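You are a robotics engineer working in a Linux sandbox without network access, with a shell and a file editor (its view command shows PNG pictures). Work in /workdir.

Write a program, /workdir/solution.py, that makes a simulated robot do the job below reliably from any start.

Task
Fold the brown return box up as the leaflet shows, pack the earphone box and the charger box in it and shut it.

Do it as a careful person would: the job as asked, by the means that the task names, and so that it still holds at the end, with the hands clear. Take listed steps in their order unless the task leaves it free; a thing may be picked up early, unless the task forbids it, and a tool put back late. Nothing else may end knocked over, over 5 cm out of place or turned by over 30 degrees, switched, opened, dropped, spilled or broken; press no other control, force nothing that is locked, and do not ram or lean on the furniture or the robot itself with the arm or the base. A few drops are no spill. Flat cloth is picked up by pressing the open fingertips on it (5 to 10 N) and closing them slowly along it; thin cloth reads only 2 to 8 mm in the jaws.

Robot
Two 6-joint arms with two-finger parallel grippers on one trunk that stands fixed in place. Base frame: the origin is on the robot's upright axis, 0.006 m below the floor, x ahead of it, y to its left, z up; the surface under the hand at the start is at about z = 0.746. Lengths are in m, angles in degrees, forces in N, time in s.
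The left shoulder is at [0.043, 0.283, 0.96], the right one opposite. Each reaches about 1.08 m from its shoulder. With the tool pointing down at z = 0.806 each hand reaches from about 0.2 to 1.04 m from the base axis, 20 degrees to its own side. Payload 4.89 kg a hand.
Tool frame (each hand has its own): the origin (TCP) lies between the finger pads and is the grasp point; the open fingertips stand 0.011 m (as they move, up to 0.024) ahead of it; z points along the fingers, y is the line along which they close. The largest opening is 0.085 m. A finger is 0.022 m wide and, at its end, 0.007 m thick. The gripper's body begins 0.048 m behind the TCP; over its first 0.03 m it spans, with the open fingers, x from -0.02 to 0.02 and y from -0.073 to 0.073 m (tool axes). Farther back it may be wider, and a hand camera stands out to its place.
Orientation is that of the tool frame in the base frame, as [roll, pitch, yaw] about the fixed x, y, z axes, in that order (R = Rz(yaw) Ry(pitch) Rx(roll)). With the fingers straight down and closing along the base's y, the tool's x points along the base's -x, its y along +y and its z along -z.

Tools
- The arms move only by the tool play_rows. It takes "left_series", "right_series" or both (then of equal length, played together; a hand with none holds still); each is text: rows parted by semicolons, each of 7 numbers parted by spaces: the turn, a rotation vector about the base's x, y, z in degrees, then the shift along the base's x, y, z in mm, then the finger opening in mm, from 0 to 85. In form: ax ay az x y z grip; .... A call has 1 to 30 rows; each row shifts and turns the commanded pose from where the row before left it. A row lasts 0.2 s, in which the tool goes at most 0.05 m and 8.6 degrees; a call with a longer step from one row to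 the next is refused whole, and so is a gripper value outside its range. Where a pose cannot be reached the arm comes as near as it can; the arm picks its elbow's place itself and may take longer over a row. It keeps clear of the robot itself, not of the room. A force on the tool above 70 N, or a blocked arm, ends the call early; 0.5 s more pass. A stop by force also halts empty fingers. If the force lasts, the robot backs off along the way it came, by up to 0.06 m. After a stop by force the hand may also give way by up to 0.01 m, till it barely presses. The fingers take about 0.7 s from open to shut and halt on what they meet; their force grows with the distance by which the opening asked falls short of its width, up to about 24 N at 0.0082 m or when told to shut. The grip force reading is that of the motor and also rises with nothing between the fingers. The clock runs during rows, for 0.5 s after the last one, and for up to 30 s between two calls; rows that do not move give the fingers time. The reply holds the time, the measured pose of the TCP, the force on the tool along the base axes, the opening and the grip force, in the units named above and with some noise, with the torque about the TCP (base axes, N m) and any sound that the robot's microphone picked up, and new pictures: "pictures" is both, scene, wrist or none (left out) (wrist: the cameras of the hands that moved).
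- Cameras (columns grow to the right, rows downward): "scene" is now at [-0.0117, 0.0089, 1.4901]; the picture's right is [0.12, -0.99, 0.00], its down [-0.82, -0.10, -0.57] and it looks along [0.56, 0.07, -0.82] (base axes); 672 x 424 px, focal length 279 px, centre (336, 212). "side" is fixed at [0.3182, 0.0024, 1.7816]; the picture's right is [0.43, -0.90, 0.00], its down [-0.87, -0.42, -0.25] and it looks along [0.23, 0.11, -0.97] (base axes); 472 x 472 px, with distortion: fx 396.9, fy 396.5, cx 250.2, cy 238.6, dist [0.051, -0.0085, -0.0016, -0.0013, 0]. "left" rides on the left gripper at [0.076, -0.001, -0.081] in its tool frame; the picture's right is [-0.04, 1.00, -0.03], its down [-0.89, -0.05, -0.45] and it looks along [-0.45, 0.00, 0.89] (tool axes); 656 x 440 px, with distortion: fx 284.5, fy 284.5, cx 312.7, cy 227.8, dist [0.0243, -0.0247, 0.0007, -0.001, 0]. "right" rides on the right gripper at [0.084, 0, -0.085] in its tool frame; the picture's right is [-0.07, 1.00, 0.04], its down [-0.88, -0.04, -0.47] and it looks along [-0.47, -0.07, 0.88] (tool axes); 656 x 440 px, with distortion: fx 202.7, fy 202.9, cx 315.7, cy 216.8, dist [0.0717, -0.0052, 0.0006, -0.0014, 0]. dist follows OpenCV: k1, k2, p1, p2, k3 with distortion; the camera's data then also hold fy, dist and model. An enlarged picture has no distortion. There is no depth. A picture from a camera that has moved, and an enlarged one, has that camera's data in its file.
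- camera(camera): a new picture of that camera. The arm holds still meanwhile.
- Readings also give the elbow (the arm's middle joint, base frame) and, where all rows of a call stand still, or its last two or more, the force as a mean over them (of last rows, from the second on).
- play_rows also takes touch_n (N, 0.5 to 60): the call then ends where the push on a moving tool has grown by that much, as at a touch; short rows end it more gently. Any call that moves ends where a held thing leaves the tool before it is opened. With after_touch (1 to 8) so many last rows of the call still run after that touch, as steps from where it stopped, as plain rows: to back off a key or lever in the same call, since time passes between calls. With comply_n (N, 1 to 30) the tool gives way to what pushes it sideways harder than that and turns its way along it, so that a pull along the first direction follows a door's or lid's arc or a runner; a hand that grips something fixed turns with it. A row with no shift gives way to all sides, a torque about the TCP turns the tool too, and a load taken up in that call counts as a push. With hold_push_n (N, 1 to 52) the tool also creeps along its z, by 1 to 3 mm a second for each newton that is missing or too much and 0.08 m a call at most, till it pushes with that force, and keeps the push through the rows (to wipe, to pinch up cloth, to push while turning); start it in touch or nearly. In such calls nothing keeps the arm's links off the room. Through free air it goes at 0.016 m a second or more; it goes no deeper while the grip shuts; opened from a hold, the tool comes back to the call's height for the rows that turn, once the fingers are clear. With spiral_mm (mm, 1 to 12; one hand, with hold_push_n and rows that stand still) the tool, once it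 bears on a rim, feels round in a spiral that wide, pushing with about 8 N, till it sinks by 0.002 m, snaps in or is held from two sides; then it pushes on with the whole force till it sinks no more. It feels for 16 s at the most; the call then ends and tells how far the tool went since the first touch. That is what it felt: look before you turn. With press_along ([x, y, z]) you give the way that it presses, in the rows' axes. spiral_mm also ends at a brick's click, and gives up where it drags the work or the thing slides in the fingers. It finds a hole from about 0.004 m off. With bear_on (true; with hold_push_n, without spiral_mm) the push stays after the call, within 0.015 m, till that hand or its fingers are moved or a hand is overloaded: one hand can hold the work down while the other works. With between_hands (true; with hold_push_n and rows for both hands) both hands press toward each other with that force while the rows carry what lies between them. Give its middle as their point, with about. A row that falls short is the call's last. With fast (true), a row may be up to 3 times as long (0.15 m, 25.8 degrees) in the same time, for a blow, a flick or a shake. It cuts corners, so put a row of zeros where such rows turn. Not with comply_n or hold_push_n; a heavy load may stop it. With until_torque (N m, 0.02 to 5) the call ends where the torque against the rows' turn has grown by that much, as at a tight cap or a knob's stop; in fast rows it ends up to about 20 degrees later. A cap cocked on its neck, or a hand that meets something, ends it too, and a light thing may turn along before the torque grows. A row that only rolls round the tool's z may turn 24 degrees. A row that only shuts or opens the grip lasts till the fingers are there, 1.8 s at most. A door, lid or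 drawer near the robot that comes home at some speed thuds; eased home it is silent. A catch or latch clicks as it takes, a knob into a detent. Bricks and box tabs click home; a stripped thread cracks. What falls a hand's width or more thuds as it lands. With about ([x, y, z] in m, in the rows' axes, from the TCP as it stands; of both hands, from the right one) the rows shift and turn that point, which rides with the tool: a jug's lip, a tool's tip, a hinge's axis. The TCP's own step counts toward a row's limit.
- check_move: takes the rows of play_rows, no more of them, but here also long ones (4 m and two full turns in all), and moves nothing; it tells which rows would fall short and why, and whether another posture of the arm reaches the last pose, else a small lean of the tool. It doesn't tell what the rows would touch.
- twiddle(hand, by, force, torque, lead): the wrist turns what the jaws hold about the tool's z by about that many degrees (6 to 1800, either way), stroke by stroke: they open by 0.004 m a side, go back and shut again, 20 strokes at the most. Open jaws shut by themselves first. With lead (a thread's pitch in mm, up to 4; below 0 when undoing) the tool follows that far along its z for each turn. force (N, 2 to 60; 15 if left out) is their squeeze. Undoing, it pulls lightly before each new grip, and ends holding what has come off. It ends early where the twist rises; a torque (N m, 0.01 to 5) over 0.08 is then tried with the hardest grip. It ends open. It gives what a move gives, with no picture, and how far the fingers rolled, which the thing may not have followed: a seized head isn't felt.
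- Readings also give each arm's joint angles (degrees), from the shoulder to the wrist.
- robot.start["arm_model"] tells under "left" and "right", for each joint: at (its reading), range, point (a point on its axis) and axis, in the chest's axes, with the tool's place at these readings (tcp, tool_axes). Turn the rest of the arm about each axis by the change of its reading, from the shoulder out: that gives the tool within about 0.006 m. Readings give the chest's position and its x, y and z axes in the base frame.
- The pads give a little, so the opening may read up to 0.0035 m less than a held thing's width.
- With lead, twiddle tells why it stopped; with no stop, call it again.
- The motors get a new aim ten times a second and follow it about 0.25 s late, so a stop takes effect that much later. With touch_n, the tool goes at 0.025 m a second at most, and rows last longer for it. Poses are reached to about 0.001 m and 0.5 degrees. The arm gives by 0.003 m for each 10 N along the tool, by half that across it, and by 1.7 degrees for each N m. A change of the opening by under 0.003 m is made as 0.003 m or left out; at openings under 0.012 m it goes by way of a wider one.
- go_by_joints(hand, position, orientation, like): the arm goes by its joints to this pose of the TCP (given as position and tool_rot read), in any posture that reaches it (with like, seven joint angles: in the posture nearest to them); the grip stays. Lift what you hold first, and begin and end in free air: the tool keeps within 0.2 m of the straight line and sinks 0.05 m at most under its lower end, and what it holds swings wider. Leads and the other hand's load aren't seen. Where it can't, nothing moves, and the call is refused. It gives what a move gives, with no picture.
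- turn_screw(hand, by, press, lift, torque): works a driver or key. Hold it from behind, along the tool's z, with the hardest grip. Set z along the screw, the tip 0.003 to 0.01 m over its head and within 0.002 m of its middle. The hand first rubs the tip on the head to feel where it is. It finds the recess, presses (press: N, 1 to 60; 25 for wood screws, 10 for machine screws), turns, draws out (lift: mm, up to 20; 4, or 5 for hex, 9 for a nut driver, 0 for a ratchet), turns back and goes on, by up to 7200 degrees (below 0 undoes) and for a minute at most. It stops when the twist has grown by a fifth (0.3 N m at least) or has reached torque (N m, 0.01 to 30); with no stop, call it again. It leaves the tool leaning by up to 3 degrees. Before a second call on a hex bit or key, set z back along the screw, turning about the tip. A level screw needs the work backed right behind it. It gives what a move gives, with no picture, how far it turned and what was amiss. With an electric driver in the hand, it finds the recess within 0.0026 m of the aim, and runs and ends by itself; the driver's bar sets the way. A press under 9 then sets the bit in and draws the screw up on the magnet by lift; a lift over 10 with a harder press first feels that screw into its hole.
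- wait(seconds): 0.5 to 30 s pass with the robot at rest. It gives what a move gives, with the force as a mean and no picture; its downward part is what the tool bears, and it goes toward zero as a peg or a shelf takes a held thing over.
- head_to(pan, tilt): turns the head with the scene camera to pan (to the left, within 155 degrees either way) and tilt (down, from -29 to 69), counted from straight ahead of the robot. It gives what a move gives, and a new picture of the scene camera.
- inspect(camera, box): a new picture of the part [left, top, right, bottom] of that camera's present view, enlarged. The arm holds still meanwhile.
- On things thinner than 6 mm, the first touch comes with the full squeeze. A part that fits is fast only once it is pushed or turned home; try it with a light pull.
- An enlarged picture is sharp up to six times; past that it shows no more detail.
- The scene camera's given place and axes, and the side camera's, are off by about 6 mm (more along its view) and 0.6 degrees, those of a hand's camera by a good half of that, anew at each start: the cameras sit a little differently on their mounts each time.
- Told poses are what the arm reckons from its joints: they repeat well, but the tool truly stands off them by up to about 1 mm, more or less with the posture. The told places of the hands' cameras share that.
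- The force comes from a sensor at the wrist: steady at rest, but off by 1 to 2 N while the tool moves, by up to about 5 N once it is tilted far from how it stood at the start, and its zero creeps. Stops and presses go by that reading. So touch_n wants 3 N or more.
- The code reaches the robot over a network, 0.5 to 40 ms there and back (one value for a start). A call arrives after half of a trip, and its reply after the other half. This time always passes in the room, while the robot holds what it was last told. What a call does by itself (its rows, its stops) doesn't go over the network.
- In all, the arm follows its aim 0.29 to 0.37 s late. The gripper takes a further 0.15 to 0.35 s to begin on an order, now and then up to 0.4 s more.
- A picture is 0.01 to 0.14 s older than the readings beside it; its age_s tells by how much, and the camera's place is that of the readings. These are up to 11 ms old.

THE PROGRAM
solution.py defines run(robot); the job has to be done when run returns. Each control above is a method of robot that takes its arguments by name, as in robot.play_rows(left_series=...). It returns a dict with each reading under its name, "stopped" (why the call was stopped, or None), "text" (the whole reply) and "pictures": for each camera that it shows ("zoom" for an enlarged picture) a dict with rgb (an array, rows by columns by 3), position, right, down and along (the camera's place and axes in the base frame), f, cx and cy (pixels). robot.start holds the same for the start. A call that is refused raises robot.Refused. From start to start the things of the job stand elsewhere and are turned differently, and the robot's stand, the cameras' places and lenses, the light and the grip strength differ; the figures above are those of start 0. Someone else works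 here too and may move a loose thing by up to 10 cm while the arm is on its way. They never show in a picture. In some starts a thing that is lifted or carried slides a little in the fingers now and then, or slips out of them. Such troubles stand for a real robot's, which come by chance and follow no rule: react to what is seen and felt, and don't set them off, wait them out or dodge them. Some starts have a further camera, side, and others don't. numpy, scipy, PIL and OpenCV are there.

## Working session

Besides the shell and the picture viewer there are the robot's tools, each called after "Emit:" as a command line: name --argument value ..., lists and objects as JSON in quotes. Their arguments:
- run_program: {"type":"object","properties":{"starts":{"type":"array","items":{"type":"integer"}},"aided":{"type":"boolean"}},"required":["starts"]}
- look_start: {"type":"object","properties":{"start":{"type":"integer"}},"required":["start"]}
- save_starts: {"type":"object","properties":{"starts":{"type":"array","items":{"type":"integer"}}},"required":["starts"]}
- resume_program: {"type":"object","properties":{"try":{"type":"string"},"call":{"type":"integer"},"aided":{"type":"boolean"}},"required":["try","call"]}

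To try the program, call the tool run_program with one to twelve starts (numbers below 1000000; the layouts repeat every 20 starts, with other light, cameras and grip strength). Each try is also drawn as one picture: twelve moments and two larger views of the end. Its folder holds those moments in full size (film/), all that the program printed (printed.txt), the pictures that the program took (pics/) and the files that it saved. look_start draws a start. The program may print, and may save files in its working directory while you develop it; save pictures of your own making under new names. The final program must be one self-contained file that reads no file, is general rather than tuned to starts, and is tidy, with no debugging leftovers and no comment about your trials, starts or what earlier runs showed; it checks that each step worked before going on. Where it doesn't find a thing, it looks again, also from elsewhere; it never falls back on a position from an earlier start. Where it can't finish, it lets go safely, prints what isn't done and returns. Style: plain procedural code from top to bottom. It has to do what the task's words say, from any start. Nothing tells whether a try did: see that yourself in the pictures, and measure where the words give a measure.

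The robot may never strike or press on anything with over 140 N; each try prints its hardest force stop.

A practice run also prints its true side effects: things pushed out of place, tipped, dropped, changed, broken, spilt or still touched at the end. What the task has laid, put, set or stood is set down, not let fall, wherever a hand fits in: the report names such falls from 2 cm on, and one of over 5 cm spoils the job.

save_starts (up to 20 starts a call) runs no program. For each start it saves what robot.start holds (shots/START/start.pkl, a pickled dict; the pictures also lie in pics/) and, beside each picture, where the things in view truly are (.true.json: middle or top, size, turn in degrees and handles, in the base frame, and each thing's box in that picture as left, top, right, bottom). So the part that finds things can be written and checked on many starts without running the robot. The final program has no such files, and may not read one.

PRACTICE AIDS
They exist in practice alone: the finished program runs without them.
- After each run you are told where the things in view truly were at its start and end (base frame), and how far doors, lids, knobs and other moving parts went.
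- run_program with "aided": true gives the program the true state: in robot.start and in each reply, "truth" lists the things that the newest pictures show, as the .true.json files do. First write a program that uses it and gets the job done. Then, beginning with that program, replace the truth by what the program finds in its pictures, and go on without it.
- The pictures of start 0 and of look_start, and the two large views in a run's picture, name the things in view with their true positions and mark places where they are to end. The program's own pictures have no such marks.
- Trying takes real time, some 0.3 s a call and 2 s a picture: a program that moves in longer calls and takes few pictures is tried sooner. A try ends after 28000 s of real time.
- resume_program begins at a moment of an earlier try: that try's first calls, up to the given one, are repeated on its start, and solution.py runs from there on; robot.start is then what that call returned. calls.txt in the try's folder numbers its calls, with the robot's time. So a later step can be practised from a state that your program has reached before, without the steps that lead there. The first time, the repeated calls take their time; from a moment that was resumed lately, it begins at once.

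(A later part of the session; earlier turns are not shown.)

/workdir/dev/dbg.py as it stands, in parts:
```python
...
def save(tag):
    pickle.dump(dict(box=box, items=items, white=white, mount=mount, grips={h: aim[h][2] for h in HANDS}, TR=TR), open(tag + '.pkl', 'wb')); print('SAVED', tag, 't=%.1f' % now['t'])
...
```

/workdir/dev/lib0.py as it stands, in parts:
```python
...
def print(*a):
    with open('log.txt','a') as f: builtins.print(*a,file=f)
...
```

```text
truly, parts that move: brown return box right lid wing turns from 90 (shut) to 0 (open) degrees: 0 at the start, 0 to 172 on the way, 102 at the end; brown return box right back ear turns from 90 (shut) to 0 (open) degrees: 0 at the start, -77 to 164 on the way, 89.5 at the end; brown return box left side turns from 90 (shut) to 0 (open) degrees: -0 at the start, -0 to 160.2 on the way, 89.3 at the end; brown return box left front ear turns from 90 (shut) to 0 (open) degrees: -0 at the start, -76.2 to 157.4 on the way, 89.6 at the end; brown return box lid turns from 90 (shut) to 0 (open) degrees: 0 at the start, -1.1 to 92.4 on the way, 92.4 at the end; brown return box left back ear turns from 90 (shut) to 0 (open) degrees: 0 at the start, -75.8 to 164 on the way, 89.5 at the end; brown return box back wall turns from 90 (shut) to 0 (open) degrees: -0 at the start, -0.5 to 90.4 on the way, 87.8 at the end; brown return box right side turns from 90 (shut) to 0 (open) degrees: -0 at the start, -0 to 160.5 on the way, 89.3 at the end

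start 63305: the program ran to its end; ended at 869 s after 358 calls; force stops 0; side effects: none; picture: runs/064_start63305/film.png
truly, at the start (base frame, m): brown return box middle [0.469, -0.073, 0.742], turned -87.0 degrees; earphone box middle [0.548, 0.208, 0.75], turned -99.0 degrees; brown return box inside top [0.471, -0.073, 0.744], turned -87.0 degrees; charger box middle [0.449, -0.266, 0.749], turned -137.0 degrees; brown return box left back ear middle [0.562, 0.047, 0.742], turned to 0.0 degrees (shut 90.0, open 0.0); brown return box left lid wing middle [0.66, 0.041, 0.742], turned to 0.0 degrees (shut 90.0, open 0.0); brown return box left side middle [0.463, 0.042, 0.742], turned to -0.0 degrees (shut 90.0, open 0.0); brown return box lid middle [0.662, -0.063, 0.742], turned to 0.0 degrees (shut 90.0, open 0.0); leaflet middle [0.909, 0.228, 0.873], turned -88.0 degrees; brown return box back wall middle [0.568, -0.068, 0.742], turned to -0.0 degrees (shut 90.0, open 0.0); brown return box right back ear middle [0.573, -0.183, 0.742], turned to 0.0 degrees (shut 90.0, open 0.0); teal t-shirt middle [0.634, -0.639, 0.781], its own corners (two of the hem, then the upper outer ends) [[0.623, -0.604, 0.747], [0.609, -0.628, 0.747], [0.65, -0.713, 0.746], [0.57, -0.538, 0.746]], the middle of its top edge [0.665, -0.586, 0.748], 19% lying open; brown return box right side middle [0.475, -0.188, 0.742], turned to -0.0 degrees (shut 90.0, open 0.0); brown return box lid flap middle [0.751, -0.059, 0.742], turned to 0.0 degrees (shut 90.0, open 0.0); brown return box right lid wing middle [0.67, -0.167, 0.742], turned to 0.0 degrees (shut 90.0, open 0.0); returns basket middle [0.63, -0.633, 0.764], turned -92.0 degrees
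truly, at the end (base frame, m): brown return box middle [0.456, -0.032, 0.742], turned -92.0 degrees; earphone box middle [0.46, 0.01, 0.753], turned -92.0 degrees; brown return box inside top [0.458, -0.032, 0.744], turned -92.0 degrees; charger box middle [0.459, -0.06, 0.752], turned -91.0 degrees; green lead middle [0.407, 0.546, 0.745]; green plug middle [0.496, 0.556, 0.746], turned -118.0 degrees; green plug middle [0.547, 0.564, 0.747], turned -68.0 degrees; black lead middle [0.405, 0.633, 0.744]; brown return box right side middle [0.453, -0.121, 0.768], turned to 90.0 degrees (shut 90.0, open 0.0); black plug middle [0.54, 0.624, 0.745], turned -96.0 degrees; brown return box right lid wing middle [0.458, -0.113, 0.774], turned to 102.2 degrees (shut 90.0, open 0.0); brown return box right front ear middle [0.384, -0.089, 0.768], turned to 89.6 degrees (shut 90.0, open 0.0); teal t-shirt middle [0.634, -0.639, 0.781], its own corners (two of the hem, then the upper outer ends) [[0.623, -0.604, 0.747], [0.609, -0.628, 0.747], [0.65, -0.713, 0.746], [0.57, -0.538, 0.746]], the middle of its top edge [0.665, -0.586, 0.748], 19% lying open; brown return box right back ear middle [0.524, -0.094, 0.768], turned to 89.5 degrees (shut 90.0, open 0.0); black plug middle [0.504, 0.702, 0.746], turned -52.0 degrees; returns basket middle [0.63, -0.633, 0.764], turned -92.0 degrees
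truly, parts that move: brown return box left back ear turns from 90 (shut) to 0 (open) degrees: 0 at the start, -76.6 to 161.2 on the way, 89.5 at the end; brown return box left lid wing turns from 90 (shut) to 0 (open) degrees: 0 at the start, 0 to 172 on the way, 95.9 at the end; brown return box left side turns from 90 (shut) to 0 (open) degrees: -0 at the start, -0 to 160.1 on the way, 90 at the end; brown return box lid turns from 90 (shut) to 0 (open) degrees: 0 at the start, -0.4 to 92.9 on the way, 92.9 at the end; brown return box back wall turns from 90 (shut) to 0 (open) degrees: -0 at the start, -0 to 90.5 on the way, 87.6 at the end; brown return box right back ear turns from 90 (shut) to 0 (open) degrees: 0 at the start, -77.2 to 162.2 on the way, 89.5 at the end; brown return box right side turns from 90 (shut) to 0 (open) degrees: -0 at the start, -0 to 160.3 on the way, 90 at the end; brown return box lid flap turns from 90 (shut) to 0 (open) degrees: 0 at the start, 0 to 111.8 on the way, 86.8 at the end

start 64406: the program ran to its end; ended at 923 s after 376 calls; force stops 0; side effects: none; picture: runs/064_start64406/film.png
truly, at the start (base frame, m): brown return box middle [0.487, 0.116, 0.737], turned -68.0 degrees; earphone box middle [0.498, 0.411, 0.745], turned 150.0 degrees; brown return box inside top [0.489, 0.116, 0.739], turned -68.0 degrees; charger box middle [0.513, -0.137, 0.745], turned 127.0 degrees; brown return box right back ear middle [0.622, 0.05, 0.737], turned to 0.0 degrees (shut 90.0, open 0.0); brown return box right side middle [0.529, 0.012, 0.737], turned to -0.0 degrees (shut 90.0, open 0.0); brown return box right lid wing middle [0.715, 0.099, 0.737], turned to 0.0 degrees (shut 90.0,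 open 0.0); brown return box right front ear middle [0.437, -0.026, 0.737], turned to -0.0 degrees (shut 90.0, open 0.0); brown return box left back ear middle [0.538, 0.257, 0.737], turned to 0.0 degrees (shut 90.0, open 0.0); brown return box left lid wing middle [0.639, 0.286, 0.737], turned to 0.0 degrees (shut 90.0, open 0.0); green plug middle [0.562, 0.616, 0.741], turned -116.0 degrees; brown return box left side middle [0.445, 0.219, 0.737], turned to -0.0 degrees (shut 90.0, open 0.0); brown return box back wall middle [0.583, 0.154, 0.737], turned to -0.0 degrees (shut 90.0, open 0.0); teal t-shirt middle [0.722, -0.477, 0.776], its own corners (two of the hem, then the upper outer ends) [[0.71, -0.443, 0.742], [0.696, -0.467, 0.742], [0.741, -0.55, 0.741], [0.654, -0.379, 0.741]], the middle of its top edge [0.75, -0.422, 0.743], 19% lying open; brown return box lid middle [0.674, 0.191, 0.737], turned to 0.0 degrees (shut 90.0, open 0.0); returns basket middle [0.717, -0.471, 0.759], turned -89.0 degrees
truly, at the end (base frame, m): brown return box middle [0.46, 0.058, 0.737], turned -90.0 degrees; earphone box middle [0.462, 0.092, 0.748], turned 90.0 degrees; brown return box inside top [0.462, 0.058, 0.739], turned -90.0 degrees; charger box middle [0.465, 0.027, 0.748], turned 90.0 degrees; brown return box left side middle [0.46, 0.142, 0.766], turned to 89.8 degrees (shut 90.0, open 0.0); brown return box left lid wing middle [0.464, 0.135, 0.773], turned to 95.7 degrees (shut 90.0, open 0.0); brown return box left front ear middle [0.389, 0.113, 0.766], turned to 89.6 degrees (shut 90.0, open 0.0); green plug middle [0.562, 0.616, 0.741], turned -116.0 degrees; brown return box left back ear middle [0.532, 0.112, 0.766], turned to 89.5 degrees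 (shut 90.0, open 0.0); brown return box wall top middle [0.389, 0.058, 0.795], turned to 90.9 degrees (shut 90.0, open 0.0); teal t-shirt middle [0.722, -0.477, 0.776], its own corners (two of the hem, then the upper outer ends) [[0.71, -0.443, 0.742], [0.696, -0.467, 0.742], [0.741, -0.55, 0.741], [0.654, -0.379, 0.741]], the middle of its top edge [0.75, -0.422, 0.743], 19% lying open; brown return box lid middle [0.467, 0.058, 0.795], turned to 92.0 degrees (shut 90.0, open 0.0); brown return box lid flap middle [0.397, 0.058, 0.771], turned to 87.8 degrees (shut 90.0, open 0.0); returns basket middle [0.717, -0.471, 0.759], turned -89.0 degrees; brown return box inner wall middle [0.392, 0.058, 0.766], turned to 88.4 degrees (shut 90.0, open 0.0); brown return box front wall middle [0.385, 0.058, 0.766], turned to 89.5 degrees (shut 90.0, open 0.0)
truly, parts that move: brown return box right back ear turns from 90 (shut) to 0 (open) degrees: 0 at the start, -76.8 to 163.5 on the way, 89.5 at the end; brown return box right side turns from 90 (shut) to 0 (open) degrees: -0 at the start, -0 to 160.5 on the way, 89.3 at the end; brown return box right lid wing turns from 90 (shut) to 0 (open) degrees: 0 at the start, 0 to 172 on the way, 102.3 at the end; brown return box right front ear turns from 90 (shut) to 0 (open) degrees: -0 at the start, -77.3 to 156.6 on the way, 89.6 at the end; brown return box left back ear turns from 90 (shut) to 0 (open) degrees: 0 at the start, -77 to 162.6 on the way, 89.5 at the end; brown return box left lid wing turns from 90 (shut) to 0 (open) degrees: 0 at the start, 0 to 172 on the way, 95.7 at the end; brown return box left side turns from 90 (shut) to 0 (open) degrees: -0 at the start, -0 to 160.6 on the way, 89.8 at the end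; brown return box back wall turns from 90 (shut) to 0 (open) degrees: -0 at the start, -0.4 to 90.4 on the way, 87.8 at the end

start 65511: the program ran to its end; ended at 882 s after 352 calls; force stops 0; side effects: none; picture: runs/064_start65511/film.png
truly, at the start (base frame, m): brown return box middle [0.531, -0.046, 0.74], turned -117.0 degrees; earphone box middle [0.518, 0.257, 0.747], turned 129.0 degrees; brown return box inside top [0.533, -0.047, 0.741], turned -117.0 degrees; charger box middle [0.464, -0.262, 0.747], turned -83.0 degrees; brown return box right lid wing middle [0.661, -0.225, 0.74], turned to 0.0 degrees (shut 90.0, open 0.0); brown return box left front ear middle [0.494, 0.098, 0.74], turned to -0.0 degrees (shut 90.0, open 0.0); brown return box left side middle [0.582, 0.053, 0.74], turned to -0.0 degrees (shut 90.0, open 0.0); teal t-shirt middle [0.615, -0.65, 0.778], its own corners (two of the hem, then the upper outer ends) [[0.605, -0.615, 0.744], [0.59, -0.637, 0.744], [0.628, -0.723, 0.744], [0.555, -0.546, 0.744]], the middle of its top edge [0.647, -0.597, 0.746], 19% lying open; brown return box right back ear middle [0.568, -0.19, 0.74], turned to 0.0 degrees (shut 90.0, open 0.0); brown return box lid flap middle [0.784, -0.176, 0.74], turned to 0.0 degrees (shut 90.0, open 0.0); brown return box front wall middle [0.442, -0.001, 0.74], turned to -0.0 degrees (shut 90.0, open 0.0); returns basket middle [0.611, -0.644, 0.762], turned -94.0 degrees; brown return box wall top middle [0.415, 0.013, 0.74], turned to -0.0 degrees (shut 90.0, open 0.0); brown return box inner wall middle [0.389, 0.027, 0.74], turned to -0.0 degrees (shut 90.0, open 0.0); brown return box lid middle [0.704, -0.135, 0.74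], turned to 0.0 degrees (shut 90.0, open 0.0); brown return box left back ear middle [0.67, 0.008, 0.74], turned to 0.0 degrees (shut 90.0, open 0.0)
truly, at the end (base frame, m): brown return box middle [0.497, -0.038, 0.74], turned -100.0 degrees; earphone box middle [0.505, -0.002, 0.75], turned 80.0 degrees; brown return box inside top [0.499, -0.039, 0.741], turned -100.0 degrees; charger box middle [0.497, -0.071, 0.75], turned -100.0 degrees; green lead middle [0.435, 0.571, 0.741]; green plug middle [0.557, 0.517, 0.743], turned -137.0 degrees; brown return box right side middle [0.483, -0.122, 0.767], turned to 89.5 degrees (shut 90.0, open 0.0); brown return box right lid wing middle [0.488, -0.113, 0.774], turned to 102.2 degrees (shut 90.0, open 0.0); green plug middle [0.55, 0.631, 0.743], turned -86.0 degrees; brown return box right front ear middle [0.419, -0.081, 0.767], turned to 89.6 degrees (shut 90.0, open 0.0); teal t-shirt middle [0.615, -0.65, 0.778], its own corners (two of the hem, then the upper outer ends) [[0.605, -0.615, 0.744], [0.59, -0.637, 0.744], [0.628, -0.723, 0.744], [0.555, -0.546, 0.744]], the middle of its top edge [0.647, -0.597, 0.746], 19% lying open; brown return box right back ear middle [0.556, -0.104, 0.767], turned to 89.5 degrees (shut 90.0, open 0.0); returns basket middle [0.611, -0.644, 0.762], turned -94.0 degrees; brown return box wall top middle [0.428, -0.026, 0.793], turned to 91.9 degrees (shut 90.0, open 0.0); brown return box lid middle [0.504, -0.039, 0.794], turned to 92.1 degrees (shut 90.0, open 0.0); black plug middle [0.596, 0.692, 0.743], turned -111.0 degrees
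truly, parts that move: brown return box right lid wing turns from 90 (shut) to 0 (open) degrees: 0 at the start, 0 to 172 on the way, 102.2 at the end; brown return box left front ear turns from 90 (shut) to 0 (open) degrees: -0 at the start, -75.7 to 156.8 on the way, 89.6 at the end; brown return box left side turns from 90 (shut) to 0 (open) degrees: -0 at the start, -0 to 159.9 on the way, 89.5 at the end; brown return box right back ear turns from 90 (shut) to 0 (open) degrees: 0 at the start, -77.4 to 162.5 on the way, 89.5 at the end; brown return box lid flap turns from 90 (shut) to 0 (open) degrees: 0 at the start, 0 to 110.8 on the way, 87.6 at the end; brown return box front wall turns from 90 (shut) to 0 (open) degrees: -0 at the start, -0.1 to 90.5 on the way, 89.5 at the end; brown return box wall top turns from 90 (shut) to 0 (open) degrees: -0 at the start, -0.1 to 92 on the way, 91.9 at the end; brown return box inner wall turns from 90 (shut) to 0 (open) degrees: -0 at the start, -0 to 109.6 on the way, 87.4 at the end

start 66613: the program ran to its end; ended at 884 s after 350 calls; force stops 0; side effects: none; picture: runs/064_start66613/film.png
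truly, at the start (base frame, m): brown return box middle [0.506, -0.038, 0.736], turned -58.0 degrees; earphone box middle [0.486, 0.266, 0.743], turned -81.0 degrees; brown return box inside top [0.507, -0.037, 0.737], turned -58.0 degrees; charger box middle [0.474, -0.281, 0.742], turned 30.0 degrees; brown return box left lid wing middle [0.607, 0.144, 0.736], turned to 0.0 degrees (shut 90.0, open 0.0); brown return box left back ear middle [0.525, 0.105, 0.736], turned to 0.0 degrees (shut 90.0, open 0.0); brown return box lid middle [0.657, 0.058, 0.736], turned to -0.0 degrees (shut 90.0, open 0.0); brown return box back wall middle [0.584, 0.011, 0.736], turned to -0.0 degrees (shut 90.0, open 0.0); teal t-shirt middle [0.614, -0.618, 0.774], its own corners (two of the hem, then the upper outer ends) [[0.604, -0.583, 0.74], [0.589, -0.605, 0.74], [0.627, -0.692, 0.739], [0.554, -0.514, 0.739]], the middle of its top edge [0.647, -0.566, 0.741], 19% lying open; brown return box lid flap middle [0.727, 0.102, 0.736], turned to 0.0 degrees (shut 90.0, open 0.0); brown return box left side middle [0.447, 0.056, 0.736], turned to 0.0 degrees (shut 90.0, open 0.0); returns basket middle [0.61, -0.612, 0.758], turned -94.0 degrees; folded orange t-shirt middle [0.896, -0.618, 0.794], turned -94.0 degrees; brown return box right lid wing middle [0.713, -0.025, 0.736], turned to 0.0 degrees (shut 90.0, open 0.0); brown return box right back ear middle [0.642, -0.082, 0.736], turned to 0.0 degrees (shut 90.0, open 0.0); folded orange t-shirt middle [0.897, -0.623, 0.773], turned -93.0 degrees
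truly, at the end (base frame, m): brown return box middle [0.464, -0.008, 0.736], turned -91.0 degrees; earphone box middle [0.467, 0.029, 0.746], turned -91.0 degrees; brown return box inside top [0.466, -0.008, 0.737], turned -91.0 degrees; charger box middle [0.467, -0.044, 0.745], turned 90.0 degrees; green lead middle [0.475, 0.587, 0.737]; green plug middle [0.576, 0.531, 0.739], turned -94.0 degrees; green plug middle [0.603, 0.543, 0.739], turned -126.0 degrees; teal t-shirt middle [0.614, -0.618, 0.774], its own corners (two of the hem, then the upper outer ends) [[0.604, -0.583, 0.74], [0.589, -0.605, 0.74], [0.627, -0.692, 0.739], [0.554, -0.514, 0.739]], the middle of its top edge [0.647, -0.566, 0.741], 19% lying open; returns basket middle [0.61, -0.612, 0.758], turned -94.0 degrees; brown return box right side middle [0.463, -0.095, 0.76], turned to 90.0 degrees (shut 90.0, open 0.0); brown return box right lid wing middle [0.467, -0.087, 0.766], turned to 102.3 degrees (shut 90.0, open 0.0); brown return box left side middle [0.465, 0.078, 0.76], turned to 90.0 degrees (shut 90.0, open 0.0); brown return box left lid wing middle [0.47, 0.072, 0.766], turned to 95.6 degrees (shut 90.0, open 0.0); brown return box right front ear middle [0.399, -0.065, 0.76], turned to 89.6 degrees (shut 90.0, open 0.0); brown return box left front ear middle [0.4, 0.05, 0.76], turned to 89.6 degrees (shut 90.0, open 0.0); brown return box right back ear middle [0.528, -0.069, 0.76], turned to 89.4 degrees (shut 90.0, open 0.0)
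truly, parts that move: brown return box left lid wing turns from 90 (shut) to 0 (open) degrees: 0 at the start, 0 to 172 on the way, 95.6 at the end; brown return box left back ear turns from 90 (shut) to 0 (open) degrees: 0 at the start, -75.6 to 160.5 on the way, 89.4 at the end; brown return box lid turns from 90 (shut) to 0 (open) degrees: -0 at the start, -0.6 to 92.8 on the way, 92.8 at the end; brown return box back wall turns from 90 (shut) to 0 (open) degrees: -0 at the start, -0 to 90.5 on the way, 87.4 at the end; brown return box lid flap turns from 90 (shut) to 0 (open) degrees: 0 at the start, 0 to 113.2 on the way, 86.8 at the end; brown return box left side turns from 90 (shut) to 0 (open) degrees: 0 at the start, 0 to 159.7 on the way, 90 at the end; brown return box right lid wing turns from 90 (shut) to 0 (open) degrees: 0 at the start, 0 to 172 on the way, 102.3 at the end; brown return box right back ear turns from 90 (shut) to 0 (open) degrees: 0 at the start, -75.6 to 160.6 on the way, 89.4 at the end

start 67716: the program ran to its end; ended at 910 s after 372 calls; force stops 0; side effects: none; picture: runs/064_start67716/film.png
truly, at the start (base frame, m): brown return box middle [0.576, -0.028, 0.749], turned -115.0 degrees; earphone box middle [0.627, 0.32, 0.756], turned -129.0 degrees; brown return box inside top [0.577, -0.029, 0.75], turned -115.0 degrees; charger box middle [0.498, -0.251, 0.757], turned 2.0 degrees; brown return box right side middle [0.523, -0.14, 0.749], turned to -0.0 degrees (shut 90.0, open 0.0); brown return box right back ear middle [0.614, -0.182, 0.749], turned to 0.0 degrees (shut 90.0, open 0.0); brown return box left front ear middle [0.535, 0.128, 0.749], turned to -0.0 degrees (shut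 90.0, open 0.0); brown return box right front ear middle [0.43, -0.096, 0.749], turned to -0.0 degrees (shut 90.0, open 0.0); brown return box left side middle [0.628, 0.084, 0.749], turned to -0.0 degrees (shut 90.0, open 0.0); brown return box back wall middle [0.668, -0.071, 0.749], turned to -0.0 degrees (shut 90.0, open 0.0); brown return box right lid wing middle [0.711, -0.215, 0.749], turned to 0.0 degrees (shut 90.0, open 0.0); brown return box front wall middle [0.483, 0.016, 0.749], turned to -0.0 degrees (shut 90.0, open 0.0); brown return box wall top middle [0.455, 0.029, 0.749], turned to -0.0 degrees (shut 90.0, open 0.0); brown return box lid middle [0.756, -0.113, 0.749], turned to 0.0 degrees (shut 90.0, open 0.0); brown return box inner wall middle [0.428, 0.042, 0.749], turned to -0.0 degrees (shut 90.0, open 0.0); brown return box left back ear middle [0.719, 0.041, 0.749], turned to 0.0 degrees (shut 90.0, open 0.0)
truly, at the end (base frame, m): brown return box middle [0.48, -0.008, 0.749], turned -94.0 degrees; earphone box middle [0.485, 0.041, 0.759], turned -94.0 degrees; brown return box inside top [0.481, -0.008, 0.75], turned -94.0 degrees; charger box middle [0.483, -0.026, 0.76], turned 86.0 degrees; green lead middle [0.567, 0.609, 0.75]; brown return box right side middle [0.473, -0.103, 0.776], turned to 90.0 degrees (shut 90.0, open 0.0); brown return box right lid wing middle [0.477, -0.095, 0.783], turned to 102.5 degrees (shut 90.0, open 0.0); brown return box left side middle [0.487, 0.087, 0.776], turned to 90.0 degrees (shut 90.0, open 0.0); brown return box left lid wing middle [0.49, 0.081, 0.783], turned to 95.8 degrees (shut 90.0, open 0.0); brown return box right front ear middle [0.404, -0.066, 0.776], turned to 89.6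 degrees (shut 90.0, open 0.0); brown return box left front ear middle [0.413, 0.061, 0.776], turned to 89.6 degrees (shut 90.0, open 0.0); teal t-shirt middle [0.686, -0.61, 0.787], its own corners (two of the hem, then the upper outer ends) [[0.677, -0.575, 0.753], [0.661, -0.597, 0.753], [0.698, -0.684, 0.752], [0.628, -0.505, 0.752]], the middle of its top edge [0.719, -0.558, 0.754], 19% lying open; brown return box right back ear middle [0.546, -0.079, 0.776], turned to 89.5 degrees (shut 90.0, open 0.0); returns basket middle [0.682, -0.604, 0.769], turned -95.0 degrees
truly, parts that move: brown return box right side turns from 90 (shut) to 0 (open) degrees: -0 at the start, -0 to 160.4 on the way, 90 at the end; brown return box right back ear turns from 90 (shut) to 0 (open) degrees: 0 at the start, -76.4 to 161.6 on the way, 89.5 at the end; brown return box left front ear turns from 90 (shut) to 0 (open) degrees: -0 at the start, -75.6 to 155.9 on the way, 89.6 at the end; brown return box right front ear turns from 90 (shut) to 0 (open) degrees: -0 at the start, -76.6 to 156 on the way, 89.6 at the end; brown return box left side turns from 90 (shut) to 0 (open) degrees: -0 at the start, -0 to 160 on the way, 90 at the end; brown return box back wall turns from 90 (shut) to 0 (open) degrees: -0 at the start, -0.4 to 90.4 on the way, 87.8 at the end; brown return box right lid wing turns from 90 (shut) to 0 (open) degrees: 0 at the start, 0 to 172 on the way, 102.5 at the end; brown return box front wall turns from 90 (shut) to 0 (open) degrees: -0 at the start, -0 to 90.5 on the way, 89.5 at the end

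start 68818: the program ran to its end; ended at 934 s after 375 calls; force stops 0; side effects: none; picture: runs/064_start68818/film.png
truly, at the start (base frame, m): brown return box middle [0.557, 0.036, 0.74], turned -58.0 degrees; earphone box middle [0.496, 0.302, 0.748], turned -109.0 degrees; brown return box inside top [0.559, 0.036, 0.742], turned -58.0 degrees; charger box middle [0.539, -0.194, 0.748], turned -35.0 degrees; brown return box left back ear middle [0.574, 0.178, 0.74], turned to 0.0 degrees (shut 90.0, open 0.0); brown return box left lid wing middle [0.655, 0.217, 0.74], turned to 0.0 degrees (shut 90.0, open 0.0); brown return box right front ear middle [0.539, -0.108, 0.74], turned to -0.0 degrees (shut 90.0, open 0.0); brown return box left side middle [0.498, 0.129, 0.74], turned to -0.0 degrees (shut 90.0, open 0.0); green lead middle [0.48, 0.582, 0.741]; brown return box right side middle [0.617, -0.058, 0.74], turned to -0.0 degrees (shut 90.0, open 0.0); green plug middle [0.606, 0.589, 0.744], turned -47.0 degrees; brown return box lid middle [0.706, 0.13, 0.74], turned to -0.0 degrees (shut 90.0, open 0.0); brown return box back wall middle [0.634, 0.084, 0.74], turned to -0.0 degrees (shut 90.0, open 0.0); green plug middle [0.596, 0.641, 0.744], turned -84.0 degrees; brown return box lid flap middle [0.775, 0.174, 0.74], turned to 0.0 degrees (shut 90.0, open 0.0); brown return box wall top middle [0.457, -0.028, 0.74], turned to -0.0 degrees (shut 90.0, open 0.0)
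truly, at the end (base frame, m): brown return box middle [0.508, 0.018, 0.74], turned -91.0 degrees; earphone box middle [0.513, 0.055, 0.751], turned -91.0 degrees; brown return box inside top [0.51, 0.018, 0.742], turned -91.0 degrees; charger box middle [0.512, -0.015, 0.751], turned -91.0 degrees; green lead middle [0.48, 0.582, 0.741]; green plug middle [0.606, 0.589, 0.744], turned -47.0 degrees; brown return box left side middle [0.509, 0.105, 0.765], turned to 89.7 degrees (shut 90.0, open 0.0); brown return box left lid wing middle [0.514, 0.099, 0.771], turned to 95.4 degrees (shut 90.0, open 0.0); brown return box left front ear middle [0.446, 0.077, 0.765], turned to 89.6 degrees (shut 90.0, open 0.0); green plug middle [0.596, 0.641, 0.744], turned -84.0 degrees; teal t-shirt middle [0.696, -0.581, 0.779], its own corners (two of the hem, then the upper outer ends) [[0.685, -0.547, 0.744], [0.671, -0.57, 0.744], [0.712, -0.655, 0.744], [0.632, -0.48, 0.744]], the middle of its top edge [0.727, -0.528, 0.746], 19% lying open; brown return box right side middle [0.507, -0.069, 0.765], turned to 89.9 degrees (shut 90.0, open 0.0); brown return box right lid wing middle [0.512, -0.06, 0.771], turned to 102.1 degrees (shut 90.0, open 0.0); returns basket middle [0.691, -0.575, 0.762], turned -92.0 degrees; brown return box right front ear middle [0.444, -0.039, 0.765], turned to 89.6 degrees (shut 90.0, open 0.0); brown return box left back ear middle [0.573, 0.077, 0.765], turned to 89.4 degrees (shut 90.0, open 0.0)
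truly, parts that move: brown return box left back ear turns from 90 (shut) to 0 (open) degrees: 0 at the start, -75.1 to 160.9 on the way, 89.4 at the end; brown return box left lid wing turns from 90 (shut) to 0 (open) degrees: 0 at the start, 0 to 172 on the way, 95.4 at the end; brown return box right front ear turns from 90 (shut) to 0 (open) degrees: -0 at the start, -74.7 to 157.5 on the way, 89.6 at the end; brown return box left side turns from 90 (shut) to 0 (open) degrees: -0 at the start, -0 to 159.7 on the way, 89.7 at the end; brown return box right side turns from 90 (shut) to 0 (open) degrees: -0 at the start, -0 to 159.4 on the way, 89.9 at the end; brown return box lid turns from 90 (shut) to 0 (open) degrees: -0 at the start, -0.3 to 92.8 on the way, 92.8 at the end; brown return box back wall turns from 90 (shut) to 0 (open) degrees: -0 at the start, -0.2 to 90.5 on the way, 87.4 at the end; brown return box lid flap turns from 90 (shut) to 0 (open) degrees: 0 at the start, 0 to 111.3 on the way, 86.8 at the end

start 69917: the program ran to its end; ended at 969 s after 401 calls; force stops 0; side effects: none; picture: runs/064_start69917/film.png
truly, at the start (base frame, m): brown return box middle [0.506, -0.069, 0.751], turned -124.0 degrees; earphone box middle [0.501, 0.235, 0.759], turned 0.0 degrees; brown return box inside top [0.507, -0.07, 0.753], turned -124.0 degrees; charger box middle [0.399, -0.236, 0.759], turned -144.0 degrees; brown return box right lid wing middle [0.605, -0.268, 0.751], turned to 0.0 degrees (shut 90.0, open 0.0); brown return box left front ear middle [0.489, 0.087, 0.751], turned to -0.0 degrees (shut 90.0, open 0.0); brown return box left side middle [0.573, 0.03, 0.751], turned to 0.0 degrees (shut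 90.0, open 0.0); brown return box right back ear middle [0.519, -0.222, 0.751], turned to 0.0 degrees (shut 90.0, open 0.0); brown return box lid middle [0.664, -0.177, 0.751], turned to 0.0 degrees (shut 90.0, open 0.0); teal t-shirt middle [0.587, -0.621, 0.789], its own corners (two of the hem, then the upper outer ends) [[0.579, -0.586, 0.755], [0.562, -0.608, 0.755], [0.596, -0.696, 0.754], [0.531, -0.515, 0.754]], the middle of its top edge [0.621, -0.571, 0.757], 19% lying open; brown return box lid flap middle [0.738, -0.227, 0.751], turned to 0.0 degrees (shut 90.0, open 0.0); brown return box front wall middle [0.424, -0.013, 0.751], turned to -0.0 degrees (shut 90.0, open 0.0); brown return box wall top middle [0.401, 0.003, 0.751], turned to -0.0 degrees (shut 90.0, open 0.0); brown return box left back ear middle [0.654, -0.025, 0.751], turned to 0.0 degrees (shut 90.0, open 0.0); brown return box inner wall middle [0.378, 0.019, 0.751], turned to -0.0 degrees (shut 90.0, open 0.0); returns basket middle [0.583, -0.615, 0.771], turned -97.0 degrees
truly, at the end (base frame, m): brown return box middle [0.482, -0.01, 0.751], turned -91.0 degrees; earphone box middle [0.484, 0.035, 0.762], turned -91.0 degrees; brown return box inside top [0.483, -0.01, 0.753], turned -91.0 degrees; charger box middle [0.486, -0.031, 0.762], turned -91.0 degrees; green lead middle [0.501, 0.578, 0.752]; teal t-shirt middle [0.587, -0.621, 0.789], its own corners (two of the hem, then the upper outer ends) [[0.579, -0.586, 0.755], [0.562, -0.608, 0.755], [0.596, -0.696, 0.754], [0.531, -0.515, 0.754]], the middle of its top edge [0.621, -0.571, 0.757], 19% lying open; returns basket middle [0.583, -0.615, 0.771], turned -97.0 degrees; brown return box right side middle [0.481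, -0.105, 0.776], turned to 89.8 degrees (shut 90.0, open 0.0); brown return box right lid wing middle [0.485, -0.096, 0.782], turned to 102.0 degrees (shut 90.0, open 0.0); brown return box left side middle [0.483, 0.084, 0.776], turned to 89.8 degrees (shut 90.0, open 0.0); brown return box right front ear middle [0.411, -0.072, 0.776], turned to 89.6 degrees (shut 90.0, open 0.0); brown return box left lid wing middle [0.487, 0.078, 0.782], turned to 95.5 degrees (shut 90.0, open 0.0); brown return box left front ear middle [0.412, 0.053, 0.776], turned to 89.6 degrees (shut 90.0, open 0.0); brown return box right back ear middle [0.551, -0.077, 0.776], turned to 89.4 degrees (shut 90.0, open 0.0)
truly, parts that move: brown return box right lid wing turns from 90 (shut) to 0 (open) degrees: 0 at the start, 0 to 172 on the way, 102 at the end; brown return box left front ear turns from 90 (shut) to 0 (open) degrees: -0 at the start, -74.5 to 157.1 on the way, 89.6 at the end; brown return box left side turns from 90 (shut) to 0 (open) degrees: 0 at the start, 0 to 159.5 on the way, 89.8 at the end; brown return box right back ear turns from 90 (shut) to 0 (open) degrees: 0 at the start, -75.7 to 162.4 on the way, 89.4 at the end; brown return box lid turns from 90 (shut) to 0 (open) degrees: 0 at the start, -1.3 to 92.8 on the way, 92.8 at the end; brown return box lid flap turns from 90 (shut) to 0 (open) degrees: 0 at the start, 0 to 112.3 on the way, 86.9 at the end; brown return box front wall turns from 90 (shut) to 0 (open) degrees: -0 at the start, -0.1 to 90.6 on the way, 89.5 at the end; brown return box wall top turns from 90 (shut) to 0 (open) degrees: -0 at the start, -0.3 to 97 on the way, 93.8 at the end

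start 70109: the program ran to its end; ended at 988 s after 397 calls; force stops 0; side effects: none; picture: runs/064_start70109/film.png
truly, at the start (base frame, m): brown return box middle [0.483, -0.076, 0.739], turned -116.0 degrees; earphone box middle [0.348, 0.297, 0.747], turned -93.0 degrees; brown return box inside top [0.485, -0.076, 0.74], turned -116.0 degrees; charger box middle [0.462, -0.283, 0.746], turned 43.0 degrees; leaflet middle [0.799, 0.22, 0.87], turned -71.0 degrees; brown return box right lid wing middle [0.611, -0.255, 0.739], turned to 0.0 degrees (shut 90.0, open 0.0); brown return box right back ear middle [0.52, -0.223, 0.739], turned to 0.0 degrees (shut 90.0, open 0.0); brown return box left side middle [0.534, 0.03, 0.739], turned to -0.0 degrees (shut 90.0, open 0.0); brown return box left back ear middle [0.621, -0.012, 0.739], turned to 0.0 degrees (shut 90.0, open 0.0); teal t-shirt middle [0.61, -0.598, 0.777], its own corners (two of the hem, then the upper outer ends) [[0.597, -0.564, 0.743], [0.584, -0.588, 0.743], [0.63, -0.671, 0.742], [0.54, -0.501, 0.742]], the middle of its top edge [0.637, -0.543, 0.744], 19% lying open; brown return box lid middle [0.654, -0.158, 0.739], turned to -0.0 degrees (shut 90.0, open 0.0); brown return box lid flap middle [0.733, -0.196, 0.739], turned to 0.0 degrees (shut 90.0, open 0.0); brown return box left front ear middle [0.446, 0.072, 0.739], turned to -0.0 degrees (shut 90.0, open 0.0); returns basket middle [0.605, -0.593, 0.758], turned -88.0 degrees; brown return box left lid wing middle [0.703, -0.064, 0.739], turned to 0.0 degrees (shut 90.0, open 0.0); brown return box back wall middle [0.571, -0.118, 0.739], turned to -0.0 degrees (shut 90.0, open 0.0)
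truly, at the end (base frame, m): brown return box middle [0.448, -0.031, 0.739], turned -95.0 degrees; earphone box middle [0.455, 0.012, 0.75], turned -95.0 degrees; brown return box inside top [0.45, -0.031, 0.74], turned -95.0 degrees; charger box middle [0.45, -0.058, 0.749], turned 85.0 degrees; green plug middle [0.444, 0.504, 0.742], turned -122.0 degrees; green lead middle [0.358, 0.617, 0.74]; green plug middle [0.505, 0.633, 0.742], turned -118.0 degrees; teal t-shirt middle [0.61, -0.598, 0.777], its own corners (two of the hem, then the upper outer ends) [[0.597, -0.564, 0.743], [0.584, -0.588, 0.743], [0.63, -0.671, 0.742], [0.54, -0.501, 0.742]], the middle of its top edge [0.637, -0.543, 0.744], 19% lying open; brown return box right side middle [0.44, -0.121, 0.765], turned to 90.0 degrees (shut 90.0, open 0.0); brown return box right lid wing middle [0.445, -0.113, 0.772], turned to 101.9 degrees (shut 90.0, open 0.0); returns basket middle [0.605, -0.593, 0.758], turned -88.0 degrees; brown return box right front ear middle [0.375, -0.084, 0.765], turned to 89.6 degrees (shut 90.0, open 0.0); brown return box right back ear middle [0.51, -0.098, 0.765], turned to 89.5 degrees (shut 90.0, open 0.0); brown return box left side middle [0.457, 0.06, 0.765], turned to 89.9 degrees (shut 90.0, open 0.0); black lead middle [0.34, 0.72, 0.74]; black plug middle [0.491, 0.713, 0.742], turned -82.0 degrees
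truly, parts that move: brown return box right lid wing turns from 90 (shut) to 0 (open) degrees: 0 at the start, 0 to 172 on the way, 101.9 at the end; brown return box right back ear turns from 90 (shut) to 0 (open) degrees: 0 at the start, -77.5 to 163.1 on the way, 89.5 at the end; brown return box left side turns from 90 (shut) to 0 (open) degrees: -0 at the start, -0 to 160 on the way, 89.9 at the end; brown return box left back ear turns from 90 (shut) to 0 (open) degrees: 0 at the start, -75.6 to 168.6 on the way, 89.5 at the end; brown return box lid turns from 90 (shut) to 0 (open) degrees: -0 at the start, -0.3 to 92.5 on the way, 92.5 at the end; brown return box lid flap turns from 90 (shut) to 0 (open) degrees: 0 at the start, 0 to 113.1 on the way, 87.2 at the end; brown return box left front ear turns from 90 (shut) to 0 (open) degrees: -0 at the start, -75.7 to 168.7 on the way, 89.6 at the end; brown return box left lid wing turns from 90 (shut) to 0 (open) degrees: 0 at the start, 0 to 172 on the way, 95.6 at the end

start 71234: the program ran to its end; ended at 955 s after 386 calls; force stops 0; side effects: none; picture: runs/064_start71234/film.png
truly, at the start (base frame, m): brown return box middle [0.482, 0.05, 0.74], turned -109.0 degrees; earphone box middle [0.433, 0.421, 0.748], turned -8.0 degrees; brown return box inside top [0.484, 0.049, 0.742], turned -109.0 degrees; charger box middle [0.332, -0.132, 0.747], turned -148.0 degrees; leaflet middle [0.852, 0.315, 0.871], turned -77.0 degrees; brown return box left side middle [0.519, 0.154, 0.74], turned to -0.0 degrees (shut 90.0, open 0.0); brown return box right back ear middle [0.544, -0.088, 0.74], turned to 0.0 degrees (shut 90.0, open 0.0); brown return box left back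 ear middle [0.617, 0.119, 0.74], turned to 0.0 degrees (shut 90.0, open 0.0); brown return box left front ear middle [0.422, 0.188, 0.74], turned to -0.0 degrees (shut 90.0, open 0.0); brown return box back wall middle [0.583, 0.015, 0.74], turned to -0.0 degrees (shut 90.0, open 0.0); brown return box right lid wing middle [0.649, -0.113, 0.74], turned to 0.0 degrees (shut 90.0, open 0.0); brown return box right side middle [0.446, -0.054, 0.74], turned to -0.0 degrees (shut 90.0, open 0.0); brown return box lid middle [0.678, -0.019, 0.74], turned to 0.0 degrees (shut 90.0, open 0.0); green plug middle [0.507, 0.611, 0.744], turned -91.0 degrees; brown return box left lid wing middle [0.714, 0.073, 0.74], turned to 0.0 degrees (shut 90.0, open 0.0); brown return box right front ear middle [0.349, -0.019, 0.74], turned to -0.0 degrees (shut 90.0, open 0.0)
truly, at the end (base frame, m): brown return box middle [0.466, -0.003, 0.74], turned -91.0 degrees; earphone box middle [0.469, 0.035, 0.751], turned -91.0 degrees; brown return box inside top [0.468, -0.003, 0.742], turned -91.0 degrees; charger box middle [0.469, -0.035, 0.75], turned -91.0 degrees; teal t-shirt middle [0.594, -0.505, 0.779], its own corners (two of the hem, then the upper outer ends) [[0.583, -0.47, 0.744], [0.568, -0.493, 0.744], [0.609, -0.578, 0.744], [0.53, -0.403, 0.744]], the middle of its top edge [0.624, -0.452, 0.746], 19% lying open; returns basket middle [0.589, -0.499, 0.762], turned -92.0 degrees; green plug middle [0.507, 0.611, 0.744], turned -91.0 degrees; green lead middle [0.405, 0.667, 0.741]; brown return box right side middle [0.464, -0.084, 0.769], turned to 90.0 degrees (shut 90.0, open 0.0); brown return box right lid wing middle [0.468, -0.076, 0.776], turned to 102.3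 degrees (shut 90.0, open 0.0); brown return box left side middle [0.468, 0.078, 0.769], turned to 89.7 degrees (shut 90.0, open 0.0); brown return box left lid wing middle [0.471, 0.071, 0.776], turned to 95.8 degrees (shut 90.0, open 0.0); brown return box right front ear middle [0.389, -0.055, 0.769], turned to 89.6 degrees (shut 90.0, open 0.0); brown return box left front ear middle [0.392, 0.052, 0.769], turned to 89.6 degrees (shut 90.0, open 0.0); green plug middle [0.554, 0.714, 0.744], turned -80.0 degrees; brown return box right back ear middle [0.539, -0.057, 0.769], turned to 89.5 degrees (shut 90.0, open 0.0)
truly, parts that move: brown return box left side turns from 90 (shut) to 0 (open) degrees: -0 at the start, -0 to 160.6 on the way, 89.7 at the end; brown return box right back ear turns from 90 (shut) to 0 (open) degrees: 0 at the start, -76.2 to 163.9 on the way, 89.5 at the end; brown return box left back ear turns from 90 (shut) to 0 (open) degrees: 0 at the start, -77.1 to 161.6 on the way, 89.5 at the end; brown return box left front ear turns from 90 (shut) to 0 (open) degrees: -0 at the start, -77.3 to 156.4 on the way, 89.6 at the end; brown return box back wall turns from 90 (shut) to 0 (open) degrees: -0 at the start, -0.2 to 90.4 on the way, 87.8 at the end; brown return box right lid wing turns from 90 (shut) to 0 (open) degrees: 0 at the start, 0 to 172 on the way, 102.3 at the end; brown return box right side turns from 90 (shut) to 0 (open) degrees: -0 at the start, -0 to 160.4 on the way, 90 at the end; brown return box lid turns from 90 (shut) to 0 (open) degrees: 0 at the start, -0.9 to 91.9 on the way, 91.9 at the end
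```

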